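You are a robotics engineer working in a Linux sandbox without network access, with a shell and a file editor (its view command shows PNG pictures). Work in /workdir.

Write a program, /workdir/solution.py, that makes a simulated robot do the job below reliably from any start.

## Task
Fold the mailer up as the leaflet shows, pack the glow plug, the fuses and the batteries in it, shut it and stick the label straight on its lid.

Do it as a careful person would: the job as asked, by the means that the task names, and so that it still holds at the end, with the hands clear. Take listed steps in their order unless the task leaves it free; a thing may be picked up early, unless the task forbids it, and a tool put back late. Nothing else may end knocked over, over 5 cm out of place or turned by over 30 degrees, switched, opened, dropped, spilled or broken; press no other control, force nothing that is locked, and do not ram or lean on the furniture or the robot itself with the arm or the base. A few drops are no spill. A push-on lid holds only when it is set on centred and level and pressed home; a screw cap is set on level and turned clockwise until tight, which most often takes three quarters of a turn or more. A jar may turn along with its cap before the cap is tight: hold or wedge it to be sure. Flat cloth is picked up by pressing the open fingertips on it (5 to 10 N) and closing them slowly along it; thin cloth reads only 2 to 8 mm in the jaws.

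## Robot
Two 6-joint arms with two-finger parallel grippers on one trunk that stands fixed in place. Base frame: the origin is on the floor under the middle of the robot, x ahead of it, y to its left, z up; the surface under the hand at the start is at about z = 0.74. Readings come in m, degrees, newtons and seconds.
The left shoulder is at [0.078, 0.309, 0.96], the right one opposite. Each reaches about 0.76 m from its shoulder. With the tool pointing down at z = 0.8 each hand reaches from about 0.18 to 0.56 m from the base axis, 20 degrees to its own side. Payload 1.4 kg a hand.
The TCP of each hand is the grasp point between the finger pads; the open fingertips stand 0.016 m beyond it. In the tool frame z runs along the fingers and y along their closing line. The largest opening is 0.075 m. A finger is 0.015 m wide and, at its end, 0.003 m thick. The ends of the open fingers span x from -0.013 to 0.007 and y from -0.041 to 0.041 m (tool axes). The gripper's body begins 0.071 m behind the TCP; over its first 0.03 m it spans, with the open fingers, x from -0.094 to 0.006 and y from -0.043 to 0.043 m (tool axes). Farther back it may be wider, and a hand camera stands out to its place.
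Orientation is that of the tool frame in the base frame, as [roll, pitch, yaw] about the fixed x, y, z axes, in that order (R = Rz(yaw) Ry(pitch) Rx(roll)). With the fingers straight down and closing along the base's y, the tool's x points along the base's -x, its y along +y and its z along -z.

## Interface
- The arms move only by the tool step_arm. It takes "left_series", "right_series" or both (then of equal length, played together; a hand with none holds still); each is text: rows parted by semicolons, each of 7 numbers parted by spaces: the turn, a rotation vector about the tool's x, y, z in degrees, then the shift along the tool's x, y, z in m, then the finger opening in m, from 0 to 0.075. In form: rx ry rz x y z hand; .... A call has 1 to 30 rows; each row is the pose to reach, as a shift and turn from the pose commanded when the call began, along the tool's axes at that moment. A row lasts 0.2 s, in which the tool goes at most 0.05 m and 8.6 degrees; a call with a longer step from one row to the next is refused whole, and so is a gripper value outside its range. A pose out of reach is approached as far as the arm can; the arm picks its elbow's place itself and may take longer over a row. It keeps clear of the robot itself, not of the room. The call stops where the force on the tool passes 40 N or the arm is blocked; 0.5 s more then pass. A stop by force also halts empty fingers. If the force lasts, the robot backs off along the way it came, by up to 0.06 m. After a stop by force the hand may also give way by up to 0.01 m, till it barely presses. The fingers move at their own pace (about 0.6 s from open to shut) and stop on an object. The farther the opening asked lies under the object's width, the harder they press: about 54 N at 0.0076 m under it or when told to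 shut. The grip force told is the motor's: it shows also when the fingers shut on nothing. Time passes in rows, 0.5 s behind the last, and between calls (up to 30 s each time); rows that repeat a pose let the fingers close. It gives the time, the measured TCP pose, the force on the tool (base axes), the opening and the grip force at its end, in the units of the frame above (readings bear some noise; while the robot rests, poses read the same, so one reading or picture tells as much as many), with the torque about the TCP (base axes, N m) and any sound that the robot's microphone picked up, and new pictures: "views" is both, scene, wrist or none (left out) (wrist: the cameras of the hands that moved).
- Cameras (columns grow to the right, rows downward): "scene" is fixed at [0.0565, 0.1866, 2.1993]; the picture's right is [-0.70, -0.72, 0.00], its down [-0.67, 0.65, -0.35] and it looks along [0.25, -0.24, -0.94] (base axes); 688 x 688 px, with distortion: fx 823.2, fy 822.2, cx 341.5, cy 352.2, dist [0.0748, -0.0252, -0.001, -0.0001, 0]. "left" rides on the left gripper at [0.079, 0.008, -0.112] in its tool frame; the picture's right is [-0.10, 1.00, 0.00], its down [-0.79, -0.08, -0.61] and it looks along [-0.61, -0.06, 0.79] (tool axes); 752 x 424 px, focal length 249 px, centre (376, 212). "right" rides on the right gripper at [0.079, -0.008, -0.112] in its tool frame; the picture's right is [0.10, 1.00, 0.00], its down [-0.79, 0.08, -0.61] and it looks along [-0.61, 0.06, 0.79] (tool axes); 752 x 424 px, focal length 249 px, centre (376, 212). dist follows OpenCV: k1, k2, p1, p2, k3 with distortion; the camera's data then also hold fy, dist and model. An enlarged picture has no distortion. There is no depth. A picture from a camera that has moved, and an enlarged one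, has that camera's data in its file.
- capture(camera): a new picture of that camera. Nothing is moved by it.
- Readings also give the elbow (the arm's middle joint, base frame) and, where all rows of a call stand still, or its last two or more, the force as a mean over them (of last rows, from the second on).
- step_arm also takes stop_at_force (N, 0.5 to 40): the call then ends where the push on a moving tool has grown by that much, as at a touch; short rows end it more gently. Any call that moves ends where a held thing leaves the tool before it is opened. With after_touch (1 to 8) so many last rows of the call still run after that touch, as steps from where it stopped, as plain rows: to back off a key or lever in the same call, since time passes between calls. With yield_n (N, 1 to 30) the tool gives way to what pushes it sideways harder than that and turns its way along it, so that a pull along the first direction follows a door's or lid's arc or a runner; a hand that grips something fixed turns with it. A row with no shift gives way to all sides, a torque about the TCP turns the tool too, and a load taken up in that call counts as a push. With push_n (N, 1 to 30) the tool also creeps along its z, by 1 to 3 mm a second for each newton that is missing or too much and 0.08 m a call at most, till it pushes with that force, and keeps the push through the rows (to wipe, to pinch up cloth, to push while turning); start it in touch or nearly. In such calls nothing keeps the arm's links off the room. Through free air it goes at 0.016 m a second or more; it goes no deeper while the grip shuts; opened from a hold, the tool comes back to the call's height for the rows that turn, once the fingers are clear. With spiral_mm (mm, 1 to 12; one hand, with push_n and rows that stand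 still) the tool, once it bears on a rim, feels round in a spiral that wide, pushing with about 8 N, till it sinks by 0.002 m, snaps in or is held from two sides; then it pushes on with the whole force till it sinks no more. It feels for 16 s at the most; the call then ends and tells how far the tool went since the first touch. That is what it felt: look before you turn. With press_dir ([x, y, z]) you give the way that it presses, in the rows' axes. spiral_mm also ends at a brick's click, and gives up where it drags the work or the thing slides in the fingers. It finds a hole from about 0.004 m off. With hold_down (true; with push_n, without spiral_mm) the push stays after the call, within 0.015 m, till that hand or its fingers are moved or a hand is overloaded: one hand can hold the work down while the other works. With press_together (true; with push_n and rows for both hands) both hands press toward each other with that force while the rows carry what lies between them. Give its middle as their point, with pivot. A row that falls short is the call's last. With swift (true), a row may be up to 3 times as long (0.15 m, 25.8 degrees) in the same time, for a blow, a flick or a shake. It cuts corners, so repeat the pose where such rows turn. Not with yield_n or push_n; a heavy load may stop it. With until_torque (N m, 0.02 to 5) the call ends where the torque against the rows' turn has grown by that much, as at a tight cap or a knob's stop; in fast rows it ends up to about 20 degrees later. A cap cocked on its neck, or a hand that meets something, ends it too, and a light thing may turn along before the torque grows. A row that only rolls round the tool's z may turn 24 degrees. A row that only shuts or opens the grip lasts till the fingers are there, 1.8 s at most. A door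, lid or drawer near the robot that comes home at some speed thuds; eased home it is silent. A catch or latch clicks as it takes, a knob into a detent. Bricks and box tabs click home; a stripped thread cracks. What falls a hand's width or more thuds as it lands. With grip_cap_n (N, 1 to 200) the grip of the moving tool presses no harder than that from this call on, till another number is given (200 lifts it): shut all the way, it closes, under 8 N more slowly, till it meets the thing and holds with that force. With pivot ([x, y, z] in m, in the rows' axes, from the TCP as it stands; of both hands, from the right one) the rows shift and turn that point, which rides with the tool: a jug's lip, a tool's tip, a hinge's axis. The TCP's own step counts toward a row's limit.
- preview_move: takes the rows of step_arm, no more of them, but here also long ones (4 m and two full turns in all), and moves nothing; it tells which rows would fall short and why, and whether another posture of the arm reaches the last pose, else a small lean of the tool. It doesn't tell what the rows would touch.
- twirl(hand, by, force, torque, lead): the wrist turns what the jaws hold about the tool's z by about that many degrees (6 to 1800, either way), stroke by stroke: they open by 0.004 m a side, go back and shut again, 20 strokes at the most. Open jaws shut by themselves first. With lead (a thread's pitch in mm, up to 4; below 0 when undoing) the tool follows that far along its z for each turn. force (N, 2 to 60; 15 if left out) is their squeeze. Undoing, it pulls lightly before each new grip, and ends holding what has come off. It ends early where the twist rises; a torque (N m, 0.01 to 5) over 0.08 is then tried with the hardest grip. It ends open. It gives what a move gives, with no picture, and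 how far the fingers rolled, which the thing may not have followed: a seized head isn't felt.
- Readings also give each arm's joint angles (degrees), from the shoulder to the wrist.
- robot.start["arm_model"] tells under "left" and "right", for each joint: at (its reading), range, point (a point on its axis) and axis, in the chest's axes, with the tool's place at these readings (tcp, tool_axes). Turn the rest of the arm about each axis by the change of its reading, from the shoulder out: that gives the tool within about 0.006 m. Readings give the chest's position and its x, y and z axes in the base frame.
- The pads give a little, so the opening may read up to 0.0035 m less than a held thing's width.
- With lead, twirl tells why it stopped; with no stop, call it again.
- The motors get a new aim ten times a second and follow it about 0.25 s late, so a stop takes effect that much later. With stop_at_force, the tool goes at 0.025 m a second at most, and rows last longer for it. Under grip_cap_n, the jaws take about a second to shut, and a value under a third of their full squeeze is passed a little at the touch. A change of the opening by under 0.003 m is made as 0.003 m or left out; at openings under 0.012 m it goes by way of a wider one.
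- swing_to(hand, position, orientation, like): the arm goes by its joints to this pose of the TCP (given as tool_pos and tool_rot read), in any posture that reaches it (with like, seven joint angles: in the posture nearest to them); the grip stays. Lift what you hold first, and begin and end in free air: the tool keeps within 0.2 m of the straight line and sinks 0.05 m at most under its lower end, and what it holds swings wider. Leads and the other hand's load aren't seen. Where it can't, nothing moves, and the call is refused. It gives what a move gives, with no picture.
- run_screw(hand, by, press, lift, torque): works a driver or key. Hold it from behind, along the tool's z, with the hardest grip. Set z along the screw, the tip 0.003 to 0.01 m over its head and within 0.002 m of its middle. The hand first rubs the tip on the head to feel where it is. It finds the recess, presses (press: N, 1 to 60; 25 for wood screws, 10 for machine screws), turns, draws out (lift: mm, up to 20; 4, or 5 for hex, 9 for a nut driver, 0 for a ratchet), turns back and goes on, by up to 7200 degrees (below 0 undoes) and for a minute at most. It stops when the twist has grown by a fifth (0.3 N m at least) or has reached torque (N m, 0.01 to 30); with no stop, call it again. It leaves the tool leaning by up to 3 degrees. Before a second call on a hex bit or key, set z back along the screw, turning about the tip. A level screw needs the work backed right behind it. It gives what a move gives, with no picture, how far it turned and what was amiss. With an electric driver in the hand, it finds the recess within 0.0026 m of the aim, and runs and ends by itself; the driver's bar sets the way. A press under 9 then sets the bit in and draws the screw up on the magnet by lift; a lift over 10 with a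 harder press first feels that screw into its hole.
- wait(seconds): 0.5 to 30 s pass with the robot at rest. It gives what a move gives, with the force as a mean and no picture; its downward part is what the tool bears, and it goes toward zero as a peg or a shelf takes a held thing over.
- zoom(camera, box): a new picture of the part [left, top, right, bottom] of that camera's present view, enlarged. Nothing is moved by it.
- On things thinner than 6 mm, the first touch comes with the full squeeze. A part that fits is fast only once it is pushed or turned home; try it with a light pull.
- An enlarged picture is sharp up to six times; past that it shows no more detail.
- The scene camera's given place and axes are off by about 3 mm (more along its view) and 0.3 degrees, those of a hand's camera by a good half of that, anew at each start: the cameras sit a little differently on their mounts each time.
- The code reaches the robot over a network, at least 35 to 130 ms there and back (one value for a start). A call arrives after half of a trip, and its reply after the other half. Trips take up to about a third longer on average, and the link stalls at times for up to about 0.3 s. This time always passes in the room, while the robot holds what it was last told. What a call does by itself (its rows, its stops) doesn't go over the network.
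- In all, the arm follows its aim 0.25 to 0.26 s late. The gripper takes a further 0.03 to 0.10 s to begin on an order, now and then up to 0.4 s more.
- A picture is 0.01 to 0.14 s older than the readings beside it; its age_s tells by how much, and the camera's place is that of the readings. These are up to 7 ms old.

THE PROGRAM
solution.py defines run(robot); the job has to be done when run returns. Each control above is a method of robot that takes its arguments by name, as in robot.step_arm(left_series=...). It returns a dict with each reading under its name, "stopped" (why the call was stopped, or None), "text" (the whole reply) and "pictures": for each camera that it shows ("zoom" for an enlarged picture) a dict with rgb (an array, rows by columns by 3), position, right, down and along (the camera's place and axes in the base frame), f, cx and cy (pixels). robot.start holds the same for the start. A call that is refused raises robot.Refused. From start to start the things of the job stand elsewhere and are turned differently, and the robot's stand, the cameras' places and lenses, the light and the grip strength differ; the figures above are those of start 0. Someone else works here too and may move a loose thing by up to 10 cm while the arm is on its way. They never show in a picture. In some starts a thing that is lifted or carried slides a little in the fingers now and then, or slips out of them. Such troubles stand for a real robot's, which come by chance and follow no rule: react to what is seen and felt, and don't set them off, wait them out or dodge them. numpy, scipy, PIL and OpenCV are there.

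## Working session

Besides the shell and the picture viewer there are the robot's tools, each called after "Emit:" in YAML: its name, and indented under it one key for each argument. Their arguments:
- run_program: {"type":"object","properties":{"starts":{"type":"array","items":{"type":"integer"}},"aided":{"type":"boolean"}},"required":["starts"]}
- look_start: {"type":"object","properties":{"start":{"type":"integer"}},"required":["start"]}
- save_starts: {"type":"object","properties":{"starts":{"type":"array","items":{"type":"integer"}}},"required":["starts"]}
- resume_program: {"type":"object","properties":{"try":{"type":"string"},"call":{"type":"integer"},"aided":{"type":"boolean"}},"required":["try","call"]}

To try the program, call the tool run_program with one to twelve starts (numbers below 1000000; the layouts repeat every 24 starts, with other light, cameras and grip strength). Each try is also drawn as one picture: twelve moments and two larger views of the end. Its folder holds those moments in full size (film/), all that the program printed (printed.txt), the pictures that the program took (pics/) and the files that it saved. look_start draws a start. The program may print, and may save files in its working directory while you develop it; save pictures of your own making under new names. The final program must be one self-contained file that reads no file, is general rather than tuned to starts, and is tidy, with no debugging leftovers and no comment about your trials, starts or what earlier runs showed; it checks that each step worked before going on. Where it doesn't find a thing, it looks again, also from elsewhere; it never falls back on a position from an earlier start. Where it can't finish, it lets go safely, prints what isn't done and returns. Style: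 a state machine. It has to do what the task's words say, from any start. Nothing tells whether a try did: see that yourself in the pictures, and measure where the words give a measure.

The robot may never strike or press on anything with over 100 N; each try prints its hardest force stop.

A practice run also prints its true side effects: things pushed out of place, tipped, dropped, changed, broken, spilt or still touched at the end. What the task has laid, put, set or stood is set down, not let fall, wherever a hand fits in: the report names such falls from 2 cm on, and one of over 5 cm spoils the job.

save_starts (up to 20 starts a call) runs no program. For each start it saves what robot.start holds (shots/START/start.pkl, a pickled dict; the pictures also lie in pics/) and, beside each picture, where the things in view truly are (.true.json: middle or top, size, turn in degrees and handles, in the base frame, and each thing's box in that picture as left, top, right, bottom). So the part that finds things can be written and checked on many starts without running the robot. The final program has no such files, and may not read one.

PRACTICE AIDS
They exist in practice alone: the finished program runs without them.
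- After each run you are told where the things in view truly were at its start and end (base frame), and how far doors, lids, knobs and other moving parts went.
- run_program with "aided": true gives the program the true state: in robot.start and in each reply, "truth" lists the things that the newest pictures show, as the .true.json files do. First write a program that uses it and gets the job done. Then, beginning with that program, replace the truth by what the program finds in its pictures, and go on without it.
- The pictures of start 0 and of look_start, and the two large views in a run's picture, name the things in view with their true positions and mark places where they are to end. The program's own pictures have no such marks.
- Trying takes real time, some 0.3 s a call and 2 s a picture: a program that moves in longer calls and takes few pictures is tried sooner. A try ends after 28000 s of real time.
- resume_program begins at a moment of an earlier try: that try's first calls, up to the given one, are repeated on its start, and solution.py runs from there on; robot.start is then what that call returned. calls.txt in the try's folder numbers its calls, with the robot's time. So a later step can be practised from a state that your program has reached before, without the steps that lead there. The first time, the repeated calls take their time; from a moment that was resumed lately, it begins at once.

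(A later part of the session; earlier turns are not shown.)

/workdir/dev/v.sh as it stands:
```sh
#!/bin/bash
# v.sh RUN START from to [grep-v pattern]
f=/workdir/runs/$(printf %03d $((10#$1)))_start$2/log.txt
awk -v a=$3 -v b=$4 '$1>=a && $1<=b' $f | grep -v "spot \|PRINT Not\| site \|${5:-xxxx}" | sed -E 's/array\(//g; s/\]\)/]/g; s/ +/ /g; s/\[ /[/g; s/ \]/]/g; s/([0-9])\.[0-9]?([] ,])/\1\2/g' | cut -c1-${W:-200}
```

```bash
cd /workdir; W=150 dev/v.sh 110 109 1074 1175; echo; W=150 dev/v.sh 110 115 100 150; echo; W=175 dev/v.sh 110 111 700 970 "stroke\|see" | sed 's/| fr=.* @/@/' | cut -c1-140
```

```text
1074 -- move_carton | Rto=88(81) Rin=92(98) @419,-2,-90 @413,-2,-90 t0 c718
1099 gripped fuses 39 [-0 -0 -0]
1099 -- pack > pack | Rto=88(81) Rin=92(98) @419,-2,-90 @413,-2,-90 t0 c739
1103 STOPPED stopped in row 9 (left hand): the held thing left the tool; the commanded pose is now the measured one
1103 TROUBLE set_carton_in stopped in row 9 (left hand): the held thing left the tool; the commanded pose is now the measured one
1103 -- set_carton_in > recover | Rto=88(81) Rin=92(98) @419,-2,-90 @413,-2,-90 t0 c741
1112 RESYNC left 1 [-0 -1 2]
1114 RESYNC right 1 [-2 -0 -3]
1116 see64 lr ok 731/62 d0,-1,-1 Rto=88(81) Rin=92(98) Lto=88(80)
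1116 -- recover | Rto=88(81) Rin=92(98) Lto=88(80) @419,-4,-90 @413,-2,-90 t0 c753
1124 see65 lr ok 564/42 d-2,-0,0 Rto=88(81) Lto=88(80) Lin=92(99)
1132 set l [-31 10 7] aim [-28 16 12] F [0 -0 1] | fr=90 ba=89 RF=90 Rou=90 Rin=98 LF=90 Lou=90 Lto=80 Lin=99 @413,-2,-90 t0
1135 -- set_carton_in > check_packing | Rto=88(81) Lto=88(80) Lin=92(99) @417,-4,-90 @413,-2,-90 t0 c765
1141 see66 lr ok 455/40 d-0,-1,-0 Rto=88(81) Rin=92(98) Lto=88(80) Lin=92(99)
1141 inside [np.True_, np.False_, np.False_] ([2, -25, 4], np.float64(-0.46298494267941237))
1141 -- check_packing | Rto=88(81) Rin=92(98) Lto=88(80) Lin=92(99) @417,-5,-90 @413,-2,-90 t0 c771
1174 gripped fuses 39 [0 1 -2]
1174 -- pack > pack | Rto=88(81) Rin=92(98) @417,-5,-90 @413,-2,-90 t0 c795

102 see5 lr ok 730/29 d3,8,-4
102 -- move_mailer | @387,129,-127 @387,130,-127 t0 c77
102 move [387 129] -126 -> [405 80] 0.0
102 tracks ('left', [-188, 0], [499, 279], [349, 284], 9, 177, 22) ('right', [112, 84], [387, -11], [481 , 1], 9, -139, 22)
111 see6 lr ok 605/34 d0,-1,0
128 landed ([-1, -0, 1], [-2, -0, 13]) ([-0, -1, 3], [-0, -0, 12])
133 TEXT left hand OOR: row 16 (row 16: the arm would meet the robot's body; short by 0.008 m and 0 degrees) rows 17 in 4.3
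133 TEXT left hand OOR: row 1 (row 1: the arm would meet the robot's body; short by 0.008 m and 1 degrees) rows 1 in 0.8
133 hauling lag [8, 6] l [-108 -120 5] aim [-101 -123 5] F [-4 3 8] r [40 151 9] aim [46 151 5] F [7 -4 10] | @379,112,-88 t0
134 TEXT left hand OOR: row 1 (row 1: the arm would meet the robot's body; short by 0.012 m and 1 degrees) rows 3 in 0.9
134 TROUBLE move_mailer a hand cannot follow its way
134 -- move_mailer > recover | @388,128,-127 @379,112,-88 t0 c101
144 RESYNC left 31 [3 3 -5]
146 see7 lr ok 995/9 d-6,-18,38
146 -- recover | @381,111,-88 @379,112,-88 t0 c115
146 move [381 110] -88 -> [405 80] 0.0
146 tracks ('left', [-100, 180], [558, 216], [438, 283], 9, 170, 22) ('right', [188, 0], [387, -77], [536, -41], 9, -146, 22)

708 clamped r35 est 80 83 l [-78 -0 57] aim [-75 -0 62] F [-0 0 18] w 48 @415,170,-92 t0
714 touch right outer [-3 -1 2] F [2 -2 1]
716 set_walls roll 1 change -11.9
718 !card -1 row 2 r:right inner 6
721 at155 est 89 88 r [97 -1 58] aim [97 0 60] F [5 -2 3] w 49 l [-77 0 53] aim [-75 1 58] F [0 0 16] w 34 | RF=90 RB=90 Rou=90 Rto=75 Rin=1
725 curled r [85 1 43] aim [87 -0 46] F [1 -1 2] w 34 | RF=90 RB=90 Rou=90 Rto=100 Rin=33 LF=96 LB=91 Lto=10 @415,170,-92 t0
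725 !card -0 row 2 r:right inner 4
727 rolled r [83 1 34] aim [84 0 16] F [2 -1 8] w 30 | RF=90 RB=90 Rou=90 Rto=99 Rin=48 LF=96 LB=91 Lto=10 @415,170,-92 t0
727 set_walls roll -0 change -2.6
732 squeezed r [87 3 35] aim [83 2 20] F [8 -5 4] w 14 | RF=90 RB=90 Rou=90 Rto=76 Rin=92 LF=96 LB=92 Lto=10 @416,171,-92 t0
736 squeezed r [89 5 33] aim [83 2 20] F [8 -6 4] w 10 | RF=90 RB=90 Rou=90 Rto=69 Rin=108 LF=96 LB=93 Lto=10 @416,171,-91 t0
739 regripped 6 r [90 8 35] aim [89 5 33] F [1 -0 -0] w 13 | RF=90 RB=90 Rou=90 Rto=72 Rin=100 LF=97 LB=93 Lto=10 @416,171,-91 t0
741 STOPPED stopped in row 6 (right hand): the force on the tool passed its limit at 40 N (the readings are from after the stop); the comman
741 TROUBLE roll_sides stopped in row 6 (right hand): the force on the tool passed its limit at 40 N (the readings are from after the stop);
741 -- roll_sides > recover @416,171,-91 t0 c504
741 !card -1 row 0 r:right inner 9
756 RESYNC left 1 [0 -0 -1]
758 RESYNC right 1 [0 -3 2]
760 -- recover @416,171,-93 t0 c520
784 clamped r35 est 82 85 l [-75 0 57] aim [-74 0 60] F [-0 -3 17] w 47 | ba=84 RF=90 Rou=90 Rto=79 Rin=100 LF=93 LB=89 Lto=10 @417,171,-93 
790 touch right outer [-2 -2 1] F [2 -2 1]
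793 set_walls roll 1 change -7.9
796 TEXT heard: click, click
797 at155 est 88 87 r [123 2 40] aim [90 1 43] F [3 0 4] w 35 l [-73 2 54] aim [-72 2 56] F [-1 3 13] w 37 | RF=90 RB=90 Rou=90 Rto=80 Rin=1
801 curled r [125 -0 39] aim [87 -0 46] F [7 -1 5] w 35 | RF=90 RB=90 Rou=90 Rto=80 Rin=100 LF=96 LB=91 Lto=10 @417,171,-93 t0
801 !card -1 row 2 r:right inner 4
803 rolled r [123 -0 39] aim [84 0 16] F [9 -3 12] w 28 | RF=90 RB=90 Rou=90 Rto=80 Rin=100 LF=96 LB=91 Lto=10 @417,171,-93 t0
803 set_walls roll -1 change -4.6
809 squeezed r [118 -0 22] aim [123 0 20] F [3 -2 0] | RF=90 RB=90 Rou=90 Rto=80 Rin=99 LF=97 LB=92 Lto=10 @417,172,-93 t0
809 !card -1 row 0 r:right inner 4
810 !card -0 row 0 r:right inner 5
812 up r [113 0 124] aim [118 -0 125] F [1 0 -1] w 21 @417,172,-93 t0
815 -- roll_sides @417,172,-93 t0 c547
824 hold r [88 -4 64] aim [88 0 64] F [0 -1 19] | RF=90 RB=90 Rou=90 Rto=90 Rin=90 LF=92 LB=87 @417,172,-93 t0
828 -- seat_tabs | fl=15 Rto=84(90) Rin=96(89) @408,181,-92 @417,172,-93 t0 c559
835 hold r [88 -30 63] aim [88 -26 64] F [0 -0 18] @417,172,-93 t0
839 -- seat_tabs | Rin=95(89) @408,182,-92 @417,173,-93 t0 c571
839 !card 1 row 2 r:flap 3
847 hold r [93 21 63] aim [88 22 64] F [-0 -0 20] | li=-4 RF=90 RB=90 Rou=90 Rto=90 Rin=89 LF=92 LB=87 @420,171,-92 t0
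851 -- seat_tabs | Rin=96(89) @415,179,-88 @425,168,-89 t0 c583
863 squeezed r [86 -6 22] aim [88 -5 20] F [5 -2 0] w 9 @423,173,-88 t1
866 regripped 8 r [85 -7 23] aim [86 -6 22] F [-2 2 -0] w 9 @423,173,-88 t0
868 slid r [85 -11 6] aim [86 -6 20] F [0 0 19] w 9 @421,172,-88 t0
868 !card -1 row 1 r:right outer 2
873 squeezed r [85 -4 24] aim [88 -5 20] F [4 -2 0] w 9 @425,175,-88 t1
875 regripped 6 r [84 -5 25] aim [85 -4 24] F [-3 2 0] w 9 @425,174,-88 t0
877 slid r [86 -9 5] aim [85 -4 22] F [-1 0 19] w 9 @423,172,-88 t0
877 !card -1 row 1 r:right outer 2
882 squeezed r [84 -3 24] aim [88 -5 20] F [4 -3 0] w 8 @427,175,-88 t1
886 regripped 10 r [81 -2 27] aim [84 -3 24] F [0 -1 -0] w 9 @427,177,-88 t0
888 slid r [84 -7 5] aim [84 -3 22] F [-2 1 18] w 9 @425,176,-88 t0
888 !card -1 row 1 r:right top 2
892 squeezed r [85 -4 24] aim [88 -5 20] F [4 -2 1] w 8 @427,175,-88 t1
896 regripped 5 r [85 -4 25] aim [85 -4 24] F [-4 3 -0] w 9 @427,174,-88 t0
898 slid r [87 -8 5] aim [85 -4 22] F [-2 0 19] w 9 @426,173,-88 t0
898 !card -1 row 0 r:right inner 2
903 squeezed r [85 -4 24] aim [88 -5 20] F [4 -3 2] w 8 @427,174,-88 t1
905 regripped 8 r [86 -5 23] aim [85 -4 24] F [-3 3 -0] w 9 @427,172,-88 t0
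907 slid r [87 -10 5] aim [85 -4 22] F [-0 1 18] w 9 @426,172,-88 t0
907 !card -1 row 0 r:right top 2
909 !card 0 row 0 r:right outer 4
914 -- seat_tabs | Rin=99(91) @417,184,-87 @426,175,-88 t0 c620
922 hold r [87 -29 64] aim [88 -26 64] F [-0 -0 20] @426,175,-88 t0
926 -- seat_tabs | Rin=101(90) @417,184,-87 @426,175,-88 t0 c632
926 !card 0 row 2 r:flap 3
933 TROUBLE seat_tabs the right hand did not come down on the card
933 -- seat_tabs > recover | Rin=101(90) @419,184,-86 @437,155,-80 t0 c638
947 -- recover | ba=89 @428,162,-79 @440,152,-82 t0 c650
964 hold r [89 -4 64] aim [88 0 64] F [1 -2 17] @440,152,-82 t0
968 -- seat_tabs | RF=90(90) Rto=88(90) Rin=92(90) @430,163,-80 @440,153,-82 t0 c662
```

```bash
cd /workdir; sed -n '/^class EdgeFit/,$p' src/30_vision.py
```

```text
class EdgeFit:
    """Fits the cameras' poses in the mailer's frame, and the loose creases' angles, to the edges in pictures."""

    def __init__(self, views, spread, angles, loose, nudges, reaches):
        self.views, self.first_angles, self.loose, self.n = views, angles, dict(loose), len(spread)
        self.x = np.r_[nudges, np.zeros(len(loose))]
        self.prior = np.diag(np.r_[np.zeros(self.n), [1 / loose[name] ** 2 for name in self.loose]])
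        self.prior[:self.n, :self.n] = np.linalg.inv(spread)
        for reach in reaches:
            self.improve(reach)
        self.angles = self.angles_at(self.x[self.n:])
        self.merit = self.matched - self.missed - self.x @ self.prior @ self.x

    def angles_at(self, changes):
        return {**self.first_angles, **{name: self.first_angles[name] + c for name, c in zip(self.loose, changes)}}

    def evidence(self, number, reach):
        """For the edges in one view: their Jacobian, which are rims, and what the picture has near them."""
        view, columns = self.views[number], np.r_[6 * number:6 * number + 6, self.n:len(self.x)]
        x = self.x[columns]
        edges = edges_in_view(view.picture, view.nudged(x), self.angles_at(x[6:]))
        seen, faces, U, N, rim = [part[edges[-1] | (reach <= 12)] for part in edges]

        def offsets(x):
            X = edge_places(self.angles_at(x[6:]), seen, faces)[0]
            return ((view.picture.pixels(X, view.nudged(x)) - U) * N).sum(1)

        J = np.zeros((len(seen), len(self.x)))
        J[:, columns] = slope(offsets, x)
        return (J, rim, *edge_candidates(view.picture, U, N, rim, reach), EDGE_PANEL[seen], U, np.full(len(U), number))

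    def improve(self, reach):
        parts = zip(*[self.evidence(number, reach) for number in range(len(self.views))])
        J, rim, place, strength, hidden, panel, U, number = map(np.concatenate, parts)
        change, each = np.zeros(len(self.x)), np.arange(len(J))
        for scale in reach * np.array([0.7, 0.5, 0.4, 0.3, 0.3]):
            score = strength / (1 + ((place - (J @ change)[:, None]) / scale) ** 2) ** 2
            best = score.argmax(1)
            weight = score[each, best] * np.where(rim, 1, 0.5) / (4 * scale ** 2 + 1)
            H = J.T @ (J * weight[:, None]) + self.prior
            change = np.linalg.solve(H, J.T @ (weight * place[each, best]) - self.prior @ self.x)
        self.x = self.x + change
        self.covariance = np.linalg.inv(H)
        good = (strength[each, best] > 0) & (abs(place[each, best] - J @ change) < 1.5)
        bad = ~good & ~hidden & rim
        self.matched, self.missed = int(good.sum()), int(bad.sum())
        self.astray = [name for n, name in enumerate(PANELS) if bad[panel == n].sum() > 10 + (good & rim)[panel == n].sum()]
        self.marks = U, good, rim, hidden, number


# ---------------------------------------------------------------- what is known

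UNSURE = 10     # a crease's doubt from which on any angle is tried for it


def shapes(name):
    """The angles that are worth trying for a crease, for a side's three creases together, and for the lid with its flap."""
    side, _, part = name.partition(' ')
    if part == 'outer':
        return [{side + ' outer': outer, side + ' top': top, side + ' inner': inner} for outer, top, inner in
                ((0, 14, 0), (18, 16, 4), (35, 20, 8), (52, 22, 10), (52, 38, 40), (55, 48, 62), (72, 45, 50), (90, 50, 50), (90, 84, 96))]
    ajar = [{'lid': angle, 'flap': 58} for angle in range(20, 71, 10) if name == 'lid']
    return [] if part in ('top', 'inner') else [{name: angle} for angle in range(0, 111, 10)] + ajar


class Tracker:
    """A Kalman filter on the arms' joint offsets, the cameras' mounts and the mailer's place; and its creases."""

    OFFSETS = {'left': slice(0, 6), 'right': slice(9, 15)}
    MOUNTS = {'left': slice(6, 9), 'right': slice(15, 18)}
    SCENE, PLACE = slice(18, 24), slice(24, 27)
    MEANS = {'left': slice(27, 33), 'right': slice(33, 39)}     # about these the offsets vary with the posture
    VARIATION = 0.9
    UNMODELLED = np.array([1.0, 1.0, 1.0, 0.25, 0.25, 0.25])
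    SURPRISE = np.diag(([1.0] * 6 + [0] * 3) * 2 + [0] * 6 + [6, 6, 2] + [0] * 12) ** 2

    def __init__(self, rig):
        self.rig = rig
        self.x = np.zeros(39)
        self.P = np.diag(([0] * 6 + [1.2] * 3) * 2 + [3, 3, 5, 0.3, 0.3, 0.3, 100, 100, 30] + [1.2, 1.2, 1.5, 2, 2, 2] * 2) ** 2
        for name in HANDS:
            self.drift(name, 0)
        self.angles = {name: 0.0 for name in PANELS[1:]}
        self.doubt = {name: 0.0 for name in PANELS[1:]}
        self.fixed = set()      # the creases that are locked
        self.postures = {name: arm.angles for name, arm in rig.arms.items()}

    @property
    def M(self):
        return flat_pose(*self.x[self.PLACE])

    def place(self, x, y, yaw, shift=10, twist=3):
        """The mailer is now about here."""
        self.x[self.PLACE] = x, y, yaw
        self.P[self.PLACE, :] = self.P[:, self.PLACE] = 0
        self.disturb(shift, twist)

    def follow(self, spot, place, twist):
        """A spot of the mailer has been taken to this place, and the mailer turned by this much."""
        yaw = self.x[self.PLACE][2] + twist
        self.place(*(place - turn(UP * yaw) @ spot)[:2], yaw)

    def disturb(self, shift, twist):
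        self.P[self.PLACE, self.PLACE] += np.diag([shift, shift, twist]) ** 2

    def drift(self, name, kept):
        """An arm has moved: its offsets keep only this share of their difference from their means."""
        joints, F = self.OFFSETS[name], np.eye(len(self.x))
        F[joints, joints], F[joints, self.MEANS[name]] = np.eye(6) * kept, np.eye(6) * (1 - kept)
        self.x, self.P = F @ self.x, F @ self.P @ F.T
        self.P[joints, joints] += np.eye(6) * (1 - kept ** 2) * self.VARIATION ** 2

    def camera(self, picture, x=None):
        """The true pose of the camera that has just taken this picture."""
        x = self.x if x is None else x
        if picture.camera == 'scene':
            error = x[self.SCENE]
            return picture.pose @ pose(error[:3], turn(error[3:]))
        arm = self.rig.arms[picture.camera]
        mount = inv(arm.forward(arm.angles)) @ picture.pose
        return arm.true_pose(x[self.OFFSETS[arm.name]]) @ mount @ pose(x[self.MOUNTS[arm.name]])

    def search(self, picture, middle, span, twist):
        """The place (x, y, yaw) within these bounds at which the mailer's shape covers the most card."""
        C = self.camera(picture)
        frames = panel_frames(self.angles)
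        X, R = edge_places(self.angles, slice(None, None, 5), np.zeros(len(EDGE_PANEL[::5])))
        out = np.einsum('nij,nj->ni', R, EDGE_OUT[::5])
        bare = card_met(frames, apply(inv(self.M), C[:3, 3]), X + 12 * out)[1] < 0
        points = np.vstack([X - 12 * out, (X + 12 * out)[bare]])
        weights = np.r_[np.ones(len(X)), -np.ones(bare.sum())]
        card = np.where(picture.is_card(), 1, -0.4).astype(np.float32)

        def best(middle, span, twist, step):
            blur = 0.4 * step * picture.focal[0] / np.linalg.norm(C[:3, 3] - [*middle[:2], 0])
            layer = cv2.copyMakeBorder(cv2.GaussianBlur(card, (0, 0), blur), 1, 1, 1, 1, cv2.BORDER_CONSTANT, 0)
            steps = np.arange(-span, span + 1, step)
            places = np.array([(middle[0] + x, middle[1] + y, 0) for x in steps for y in steps])
            found = []
            for yaw in middle[2] + np.arange(-twist, twist + 1, step / 2):
                U = picture.pixels(places[:, None] + points @ turn(UP * yaw).T, C)
                U = np.clip(U + 1.5, 0, picture.size + 1).astype(int)
                scores = layer[U[..., 1], U[..., 0]] @ weights
                found.append((scores.max(), *places[scores.argmax(), :2], yaw))
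            return sorted(found, reverse=True)

        return max(best(rough[1:], 18, 9, 6)[0] for rough in best(middle, span, twist, 20)[:5])[1:]

    def expect(self, angles, doubt):
        """These creases have been bent, to about these angles."""
        for name in set(angles) - self.fixed:
            self.angles[name], self.doubt[name] = angles[name], max(doubt, self.doubt[name])

    def know(self, angles, doubt):
        """These creases are held at these angles; without any doubt, for good."""
        self.angles.update(angles)
        self.doubt.update(dict.fromkeys(angles, doubt))
        self.fixed.update(angles if doubt == 0 else ())

    def fit(self, pictures):
        """The best fit of the mailer to pictures, near where it is thought to be, and the filter's state after it."""
        def relative(picture, x):
            return inv(flat_pose(*x[self.PLACE])) @ self.camera(picture, x)

        views = [View(picture, relative(picture, self.x)) for picture in pictures]
        J = slope(lambda x: np.concatenate([view.nudge_to(relative(view.picture, x)) for view in views]), self.x)
        loose = {name: max(doubt, 3) for name, doubt in self.doubt.items()
                 if name not in self.fixed and (doubt > 1.5 or abs(self.angles[name]) > 8)}
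        guesses = []
        for P, reaches, odds in ((self.P, [12], 15), (self.P + self.SURPRISE, [30, 20, 12], 0), (self.P + self.SURPRISE, [12], 0)):
            spread = J @ P @ J.T + np.diag(np.tile(self.UNMODELLED, len(views)) ** 2)
            fit = EdgeFit(views, spread, self.angles, loose, np.zeros(len(J)), reaches + [8, 5, 3, 3])
            guesses.append((fit.merit + odds, fit, P, spread))
        _, fit, P, spread = max(guesses, key=lambda guess: guess[0])
        for name in PANELS[1:]:
            if loose.get(name, 0) >= UNSURE or name in set(fit.astray) - self.fixed and fit.matched > fit.missed:
                for shape in shapes(name):
                    if max(abs(angle - fit.angles[crease]) for crease, angle in shape.items()) > 5:
                        loose.update({crease: max(6, loose.get(crease, 0)) for crease in shape})
                        other = EdgeFit(views, spread, {**fit.angles, **shape}, loose, fit.x[:fit.n], [8, 8, 5, 3, 3])
                        fit = other if other.merit > fit.merit + 8 and other.matched > fit.matched + 4 else fit
        gain = P @ J.T @ np.linalg.inv(spread)
        return fit, self.x + gain @ fit.x[:fit.n], P - gain @ (spread - fit.covariance[:fit.n, :fit.n]) @ gain.T

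    def observe(self, *pictures):
        """Fits the mailer to pictures just taken, seeks it if it is not where it was, and tells whether it was found."""
        for name in [picture.camera for picture in pictures if picture.camera in HANDS]:
            now = self.rig.arms[name].angles
            moved, self.postures[name] = abs(now - self.postures[name]), now
            self.drift(name, 1 / np.hypot(1, 0.11 + 0.014 * moved + 0.009 * moved.max()))
        known = self.x.copy(), self.P.copy()
        fit, x, P = self.fit(pictures)
        for camera in ('scene',) + HANDS:
            if fit.missed > 0.25 * fit.matched:
                self.place(*self.search(self.rig.picture(camera), known[0][self.PLACE], 120, 90), 8, 3)
                other = self.fit(pictures)
                fit, x, P = other if other[0].merit > fit.merit + 30 else (fit, x, P)
        self.last_fit = fit
        if fit.matched < 50 or fit.missed > 0.45 * fit.matched:
            self.x, self.P = known
            return False
        self.x, self.P = x, P
        self.angles.update(fit.angles)
        for (name, doubt), variance in zip(fit.loose.items(), fit.covariance.diagonal()[fit.n:]):
            self.doubt[name] = min(doubt, 3 * variance ** 0.5 + 0.2 * doubt)
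        for name, arm in self.rig.arms.items():
            change = self.x[self.OFFSETS[name]] - arm.offset
            arm.offset, arm.aim = arm.offset + change, arm.aim + change
        return True
```

```bash
cd /workdir; ls; wc -l src/*; cat src/50_plan.py src/60_job.py
```

```text
dev
old
pics
runs
shots
solution.py
src
start0
   122 src/00_geom.py
   303 src/10_arm.py
    99 src/20_model.py
   322 src/30_vision.py
   131 src/35_things.py
   388 src/38_moves.py
   588 src/40_skills.py
   279 src/45_goods.py
   152 src/50_plan.py
   340 src/60_job.py
  2724 total


# ---------------------------------------------------------------- room to work in

CLOSING_PLACE = flat_pose(424, -5, -90)
AMPLE, ENOUGH = 24, 11              # the margin that a move is planned with, and that it is still made with


def legs(*stops):
    """Poses, close together, that lead from each stop to the next."""
    poses = [stops[0]]
    for A, B in zip(stops, stops[1:]):
        distance, angle = gap(A, B)
        poses += [blend(A, B, t) for t in np.linspace(0, 1, int(np.ceil(max(distance / 22, angle / 6) - 0.05)) + 1)[1:]]
    return poses


def card_points(angles, poses):
    """Points on the edges of the mailer in each of these poses."""
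    X = edge_places(angles, slice(None, None, 4), np.zeros(len(EDGE_PANEL[::4])))[0]
    return np.array([apply(M, X) for M in poses])


class Planner(Packer):
    """Finds the places at which the mailer can be worked on, and the ways to get it there and the cartons out of the way."""

    def __init__(self, robot):
        super().__init__(robot)
        self.side = 1           # where the lid lies while the front and the back wall are raised
        self.sites = {}         # by the name of a move: the mailer's place for it, and the points that it sweeps

    def swept(self, M, keys, angles):
        return np.vstack([self.hand[sign].body(M @ T) for sign, T in keys] + [card_points(angles, [M])[0]])

    def margin(self, M, keys, angles=None):
        """How well hands reach these poses with the mailer at M, and keep off the shelf and the feeder."""
        margins = []
        for sign, T in keys:
            arm = self.hand[sign]
            q = arm.posture(M @ T)
            if q is None:
                return -100
            margins.append(3 * np.minimum(q - arm.low, arm.high - q).min())
        X = self.swept(M, keys, angles or self.angles)
        return min(*margins, shelf_distance(X), self.label.distance(X).min())

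    def site(self, moves, places, start):
        """The place at which the most of these moves can be made in a row, and their number."""
        def merit(M):
            margins = []
            for move in moves:
                margins.append(self.margin(M, move.keys, move.bend.rest))
                if margins[-1] < AMPLE:
                    break
            good = [margin for margin in margins if margin >= AMPLE]
            distance, angle = gap(start, M)
            return len(good), min(good + [45] if good else margins) - distance / 12 - angle

        (count, _), M = max(((merit(M), M) for M in places), key=lambda entry: entry[0])
        return M, max(count, 1)

    def plan(self):
        """Chooses the mailer's places for all moves up to the rolled sides."""
        M = self.mailer.M
        self.near, self.far = min(self.near, M[0, 3] - 30), max(self.far, card_points(self.angles, [M])[..., 0].max() + 5)
        options = []
        for side in (1, -1):
            moves, angles = rehearse(self.angles, lambda angles: wall_move(angles, side, self.front_enough))
            places = [flat_pose(405, y, 90 - 90 * side) for y in range(-80, 161, 20)]
            first, count = self.site(moves, places, M) if moves else (M, 0)
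            options.append(((count, -gap(M, first)[1]), side, moves, places))
        _, self.side, moves, places = max(options, key=lambda option: option[0])
        if moves:
            angles['back'] = min(angles['back'], 57)        # the lid's weight draws it back
        stages = [(moves, places), (rehearse(angles, lambda angles: ear_move(angles) or side_move(angles))[0],
                                    [flat_pose(x, y, -90) for x in (400, 420) for y in range(40, 201, 20)])]
        for moves, places in stages:
            while moves:
                goal, count = self.site(moves, places, M)
                way = card_points(moves[0].bend.rest, self.course(M, goal, moves[0].bend.rest)).reshape(-1, 3)
                for move in moves[:count]:
                    X = np.vstack([way, self.swept(goal, move.keys, move.bend.rest)])
                    self.sites[move.name], way = (goal, X[X[:, 2] < 50]), way[:0]
                LOG('site', goal[:2, 3], bearing(goal[:3, 0]), [(short(move.bend.crease), move.goal, int(self.margin(goal, move.keys, move.bend.rest))) for move in moves[:count]])
                M, moves = goal, moves[count:]

    def course(self, M, goal, angles):
        """The mailer's poses on its way to a goal. Without a handle it slides or turns, and turns only where there is room."""
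        def about(pivot):
            return [T @ inv(MIDDLE) for T in legs(start, pose(pivot, start[:3, :3]), pose(pivot, end[:3, :3]), end)]

        if has_handle(angles):
            return legs(M, goal)
        start, end = M @ MIDDLE, goal @ MIDDLE
        distance, angle = gap(M, goal)
        if angle < (12 if distance > 25 else 4):
            return legs(M, shifted(M, (goal - M)[:3, 3]))
        pivots = [T[:3, 3] for T in (start, end) if 380 < T[0, 3] < 475 and -60 < T[1, 3] < 170]
        options = []
        for pivot in pivots + [(x, y, 0) for x in (390, 415, 440, 465) for y in range(-40, 161, 25)]:
            poses = about(pivot)
            X = card_points(angles, poses)
            lack = (np.maximum(0, 28 - self.label.distance(X).min(1)) + np.maximum(0, X[..., 0].max(1) - self.far)
                    + np.maximum(0, 160 - X[..., 0].min(1)))
            slides = [np.linalg.norm(T[:3, 3] - pivot) > 14 for T in (start, end)]
            options.append((len(poses) + 12 * sum(slides) + lack.sum() / 2, poses if slides[0] else about(start[:3, 3])))
        return min(options, key=lambda option: option[0])[1]

    def in_the_way(self, X):
        return [carton for carton in self.cartons if not carton.packed and carton.T is not None and carton.distance(X).min() < 24]

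    def way_out(self, carton, zone, later):
        """What it costs to drag a carton out of a zone, and better out of a later one too; and the fingers' poses for it."""
        card = card_points(self.angles, [self.mailer.M])[0]
        others = np.vstack([other.rim() for other in self.cartons if other is not carton and other.T is not None] + [UP * 1000])
        least = [min(limit, carton.distance(X).min() - 1) for X, limit in ((card, 6), (others, 12))]
        options = []
        for x in range(int(np.clip(carton.T[0, 3], 310, 365)), 580, 22):
            for y in range(170, 525, 22):
                way = legs(carton.T, pose([x, y, carton.height], carton.T[:3, :3]))
                near = [np.array([carton.distance(X, T).min() for T in way]) for X in (card, others)]
                if len(way) > 1 and near[0].min() >= max(least[0], 0.5):
                    lacks = [(38 - carton.distance(X, way[-1]).min()) * weight for X, weight in ((zone, 30), (later, 5), (others, 10))]
                    options.append((22 * len(way) + np.maximum(lacks, 0).sum() + 300 * (near[1].min() < least[1]), way))
        for cost, way in sorted(options, key=lambda option: option[0])[:40]:
            if self.carton_grasp(carton, way[-1]) is not None:
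                poses = self.dragging(carton, way)
                if poses:
                    return cost, poses
        return np.inf, None

    def label_plan(self):
        """The way of holding the label, and the mailer's place, that leave the most room for peeling and laying it."""
        M, options = self.mailer.M, []
        places = [M] + [pose([425, y, 0], M[:3, :3]) for y in (0, -45, -90, -130)]
        for style in [(camera, lean, tilt) for tilt in (56, 45, 35) for camera in (180, 0) for lean in (0, 20, -20, 40, -40)]:
            poses = [self.label.T @ stage[end][0] for stage in peeling(style) for end in (0, -1)]
            postures = [self.right.posture(T) for T in poses]
            if any(q is None for q in postures):
                continue
            reach = min(3 * np.minimum(postures - self.right.low, self.right.high - postures).min(),
                        shelf_distance(np.vstack([self.right.body(T, HAND_POINTS * [1, 1.35, 1]) for T in poses])))
            keys = [(1, T) for T in laying(style)[::3] + [shifted(laying(style)[0], UP * 45), BESIDE_LABEL]]
            keys += [(-1, T) for T in (on_label(3, 35), on_label(3, -36), shifted(on_label(3, 35), UP * 60))]
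            hands = apart(self.left.body(M @ on_label(-8, 36)), self.right.body(M @ laying(style)[-1]))
            for place in places:
                merit = min(reach, self.margin(place, keys), hands - 25, 30) - gap(M, place)[0] / 25 - abs(style[1]) / 8 - (56 - style[2]) ** 2 / 40
                options.append((merit, style, place))
        if not options:
            raise Trouble('the label is out of reach')
        LOG('label plan', max(options, key=lambda option: option[0])[:2])
        return max(options, key=lambda option: option[0])[1:]


# ---------------------------------------------------------------- the job

class GiveUp(Exception):
    """A step has failed too often."""


class Job(Planner):
    """The state machine. Each state does one thing and names the next state; take_stock goes by what has been seen."""

    def __init__(self, robot):
        super().__init__(robot)
        self.attempts = Counter()
        self.wanted = None          # the course on which the mailer is to be moved
        self.corrections = 0        # how many short moves of the mailer have been made in a row
        self.blocking = None        # the cartons to be moved, and the zone that they are to leave
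        self.inspected = False
        self.style = None           # how the label is held
        self.label_state = 'on the feeder'

    def run(self):
        state = 'survey'
        try:
            while state != 'done':
                state = self.step(state)
        except GiveUp as reason:
            print('Stopped:', reason)
            self.leave()
        for _, work in self.undone():
            print('Not done:', work)

    def step(self, state):
        try:
            return getattr(self, state)()
        except (Trouble, self.rig.robot.Refused) as trouble:
            LOG('TROUBLE', state, trouble)
            self.attempt('trouble in ' + state, 8, str(trouble))
            return 'recover'

    def attempt(self, name, limit, reason='it does not succeed'):
        """Counts an attempt at something, and tells how many went before."""
        self.attempts[name] += 1
        if self.attempts[name] > limit:
            raise GiveUp('%s: %s' % (name, reason))
        return self.attempts[name] - 1

    def undone(self):
        """The states whose work is not done, in their order, each with its work."""
        angles, shut = self.angles, self.angles['lid'] > 80
        steps = [('raise_walls', 'raising the front and the back wall', wall_move(angles, self.side, self.front_enough)),
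                 ('fold_ears', 'folding the ears in', ear_move(angles)),
                 ('seat_tabs', 'pressing the tabs home', self.unseated()),
                 ('roll_sides', 'rolling the side walls in', side_move(angles)),
                 ('pack', 'packing the goods', not all(carton.packed for carton in self.cartons)),
                 ('fold_wings', 'folding the wings of the lid', not shut and wing_move(angles, self.wings_enough)),
                 ('fold_flap', 'folding the tuck flap', not shut and angles['flap'] < 42),
                 ('shut_lid', 'shutting the lid', not shut),
                 ('peel_label', 'peeling the label off', self.label_state == 'on the feeder'),
                 ('lay_label', 'laying the label on the lid', self.label_state in ('on the feeder', 'in the hand')),
                 ('smooth_label', 'sticking the label down straight', self.label_state != 'stuck')]
        return [(state, work) for state, work, pending in steps if pending]

    def unseated(self):
        return [sign for sign in SIDES if rolled(self.angles, sign) and self.tabs[sign] < 2]

    def take_stock(self):
        return (self.undone() + [('finish', '')])[0][0]

    # -------- getting ready

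    def survey(self):
        pictures = {name: Picture(data, name, self.rig.arms.get(name)) for name, data in self.rig.robot.start['pictures'].items()}
        self.mailer.place(450, 0, 0)
        self.mailer.place(*self.mailer.search(pictures['scene'], (450, 0, 0), 200, 180), 6, 3)
        self.mailer.observe(pictures['scene'])
        self.mailer.observe(pictures['left'], pictures['right'])
        for thing in self.things:
            self.spot(thing, pictures['scene'])
        for arm in self.hand.values():
            self.rig.swing_to(arm, arm.posture(pose([330, 250 * arm.side, 170], attitude(150 * arm.side))))
        self.look()
        return 'lay_plan'

    def lay_plan(self):
        missing = [thing for thing in self.things if thing.T is None]
        if missing:
            self.find(*missing)
            self.park(self.left, self.right)
        self.plan()
        return 'take_stock'

    def head_for(self, goal, X=None):
        """The state that brings the mailer nearer to a goal, or clears the way there and the points X of cartons."""
        self.wanted = self.course(self.mailer.M, goal, self.angles)
        zone = card_points(self.angles, self.wanted).reshape(-1, 3)
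        return self.clear(zone if X is None else np.vstack([zone, X])) or 'move_mailer'

    def clear(self, zone):
        """The state that clears a zone of cartons, or None if there are none in it."""
        self.blocking = self.in_the_way(zone), zone
        return 'move_carton' if self.blocking[0] else None

    def move_carton(self):
        self.attempt('moving the cartons', 24)
        cartons, zone = self.blocking
        later = np.vstack([zone] + [X for name, (_, X) in self.sites.items() if name not in self.attempts and not self.inspected])
        ways = [(*self.way_out(carton, zone, later), carton) for carton in cartons]
        _, poses, carton = min(ways, key=lambda way: way[0])
        if poses is None:
            raise Trouble('the %s cannot be moved' % carton.name)
        LOG('drag', carton.name, poses[0][:2, 3], poses[-1][:2, 3], [round(way[0]) for way in ways if way[1]])
        if self.right.true_pose()[1, 3] > -150:
            self.park(self.right)
        self.drag(carton, poses)
        return 'take_stock'

    def move_mailer(self):
        self.attempt('moving the mailer', 20)
        LOG('move', self.wanted[0][:2, 3], bearing(self.wanted[0][:3, 0]), '->', self.wanted[-1][:2, 3], bearing(self.wanted[-1][:3, 0]))
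        course = self.wanted
        self.corrections = self.corrections + 1 if len(course) < 4 else 0
        turns = [gap(A, B)[1] > 0.1 for A, B in zip(course, course[1:])]
        leg = course[:(turns + [not turns[0]]).index(not turns[0]) + 1]
        if has_handle(self.angles):
            self.steer(course)
        elif turns[0]:
            self.swivel(leg)
        else:
            self.slide(leg)
        return 'take_stock'

    def lies_at(self, goal, distance, angle):
        """Whether the mailer lies within these bounds of a goal. They widen with each small correction that falls short."""
        return (gap(self.mailer.M, goal) < np.array([distance, angle]) * (1 + self.corrections / 4)).all()

    def make_room(self, move):
        """The state that makes room for a move, or None if it can be made where the mailer lies."""
        if move.name not in self.sites:
            return 'lay_plan'
        M, goal = self.mailer.M, self.sites[move.name][0]
        if self.margin(goal, move.keys) < 3 and self.attempt('planning ' + move.name, np.inf) < 1:
            return 'lay_plan'
        needed = 0 if self.lies_at(goal, 12, 5) else ENOUGH
        if self.lies_at(goal, 6, 4) or self.lies_at(goal, np.inf, 13) and self.margin(M, move.keys) > needed:
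            return self.clear(self.swept(M, move.keys, self.angles))
        return self.head_for(goal, self.swept(goal, move.keys, self.angles))

    def make_ready_to_close(self):
        """The state that brings the mailer to where it is packed and shut, or None if it is there."""
        return None if self.lies_at(CLOSING_PLACE, 20, 7) else self.head_for(CLOSING_PLACE)

    # -------- folding

    def make(self, move):
        if state := self.make_room(move):
            return state
        self.attempt(move.name, 5)
        if isinstance(move.bend, Roll):
            self.roll(move)
        elif isinstance(move.bend, Prise):
            self.prise(move)
        else:
            self.fold(move)
        return self.check(move)

    def check(self, move):
        """Takes a second look at a crease that does not clearly show the angle that a move was to leave it at."""
        crease = move.bend.crease
        if abs(self.angles[crease] - move.bend.outcome(move.goal)[crease]) > 14 or self.mailer.doubt[crease] > 5:
            self.review(crease)
        return 'take_stock'

    def raise_walls(self):
        move = wall_move(self.angles, self.side, self.front_enough)
        if move.bend.crease == 'front' and self.attempts[move.name] > 2:
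            self.front_enough = 55
        return self.make(move)

    def fold_ears(self):
        self.front_enough = 45      # handling the mailer lets the wall sag
        return self.make(ear_move(self.angles))

    def roll_sides(self):
        return self.make(side_move(self.angles))

    def seat_tabs(self):
        """Tabs that have not been heard to click are pressed home. If they stay silent throughout, they were home."""
        sign = self.unseated()[0]
        before = self.attempt('the tabs on the ' + SIDES[sign], 9)
        if before == 3:
            self.relock(self.hand[sign], sign)
        else:
            self.seat(self.hand[sign], sign, (0, -26, 22)[before % 3])
        if before >= 6 and rolled(self.angles, sign):
            self.count_tabs(sign, 2)
        return 'take_stock'

    # -------- packing

    def pack(self):
        if self.load:
            return 'set_carton_in' if self.lies_at(CLOSING_PLACE, 50, 14) else 'put_carton_back'
        if state := self.make_ready_to_close():
            return state
        loose = [carton for carton in self.cartons if not carton.packed]
        if not self.inspected or any(carton.T is None for carton in loose):
            self.park(self.left)
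            self.go((self.right, self.at(shifted(on_wall(1), [60, -10, 90]))))
            self.find(*loose)
            self.inspected = True
        next_ones = loose[:1] if loose[0].in_front else loose
        for carton in next_ones:
            G = self.carton_grasp(carton, carton.T)
            if G is not None:
                self.attempt('picking up the ' + carton.name, 8)
                self.pick(carton, G)
                return 'pack'
        self.blocking = next_ones, card_points(self.angles, [self.mailer.M])[0]
        return 'move_carton'

    def set_carton_in(self):
        self.set_in()
        return 'check_packing'

    def put_carton_back(self):
        """Frees the hand for bringing back a mailer that has been moved."""
        carton = self.load[0]
        self.put_back()
        self.find(carton)
        return 'take_stock'

    def check_packing(self):
        T = self.inspect()
        alone = not any(carton.packed for carton in self.cartons[1:])
        if T is not None and self.cartons[0].packed and alone and T[1, 3] > -24 and self.attempt('making room inside', 9) < 3:
            self.nudge(T)
            return 'check_packing'
        for carton in self.cartons:
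            carton.T = None if carton.packed else carton.T
        return 'take_stock'

    # -------- shutting and labelling

    def fold_wings(self):
        if state := self.make_ready_to_close():
            return state
        move = wing_move(self.angles, self.wings_enough)
        if self.attempt(move.name, 7) % 2:
            self.wings_enough -= 3
        self.fold(move)
        return self.check(move)

    def fold_flap(self):
        if state := self.make_ready_to_close():
            return state
        self.attempt('folding the flap', 4)
        self.review('flap')
        self.crease_flap(self.right, self.left, 1)
        return 'take_stock'

    def shut_lid(self):
        self.attempt('shutting the lid', 4)
        self.tuck(self.right, 1)
        return 'take_stock'

    def peel_label(self):
        self.style, place = self.label_plan()
        if not self.lies_at(place, 20, 5):
            return self.head_for(place)
        self.attempt('peeling the label', 6)
        self.park(self.left)
        if self.peel(self.style):
            self.label_state = 'in the hand'
        return 'take_stock'

    def lay_label(self):
        self.attempt('laying the label', 3)
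        self.lay(self.style)
        self.label_state = 'on the lid'
        return 'take_stock'

    def smooth_label(self):
        self.attempt('smoothing the label', 2, 'it is not seen to lie straight on the lid')
        self.smooth()
        T = self.label_on_lid()
        if T is not None and abs(wrap(bearing(T[:3, 0]), 180)) < 10:
            self.label_state = 'stuck'
        return 'take_stock'

    def finish(self):
        self.park(self.left, self.right)
        self.look()
        return 'take_stock' if self.undone() else 'done'

    # -------- when something has gone wrong

    def let_go(self, arm):
        """A hand that carries nothing eases off, opens if it grips the card, and backs away along its fingers."""
        path = Path(arm).to(arm.true_pose(), rows=2, within=np.inf)
        if arm.width > 1:
            path.grip(max(arm.opening, arm.width + 20)).dwell(3)
        back = np.clip(230 - path.pose[2, 3], 0, 85)
        self.rig.play(path.by(back * (UP / 4 - path.pose[:3, 2]), within=np.inf), grip_cap_n=200)
        self.rig.play(self.up(arm, 110))

    def recover(self):
        """Gets the hands clear and looks at everything afresh."""
        if self.load and self.left.width < 5:
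            self.load, self.left.shape = None, HAND_POINTS
        busy = [self.left] * bool(self.load) + [self.right] * (self.label_state == 'in the hand')
        for arm in self.hand.values():
            if arm not in busy:
                self.let_go(arm)
        self.mailer.disturb(10, 4)
        self.review(*[name for name in WALLS + ('lid', 'flap') if self.angles['back'] > 8])
        if not self.sites:
            return 'lay_plan'
        if self.load:
            return 'take_stock'
        if self.inspected and not all(carton.packed for carton in self.cartons):
            self.inspected = False
            return 'check_packing'
        self.find(*[carton for carton in self.cartons if not carton.packed])
        return 'take_stock'

    def leave(self):
        """Sets down what is held, and takes the hands away."""
        try:
            if self.load:
                self.put_back()
            for arm in self.hand.values():
                self.let_go(arm)
            self.park(self.left, self.right)
        except (Trouble, self.rig.robot.Refused) as trouble:
            print('The hands are not clear:', trouble)


def run(robot):
    Job(robot).run()
```

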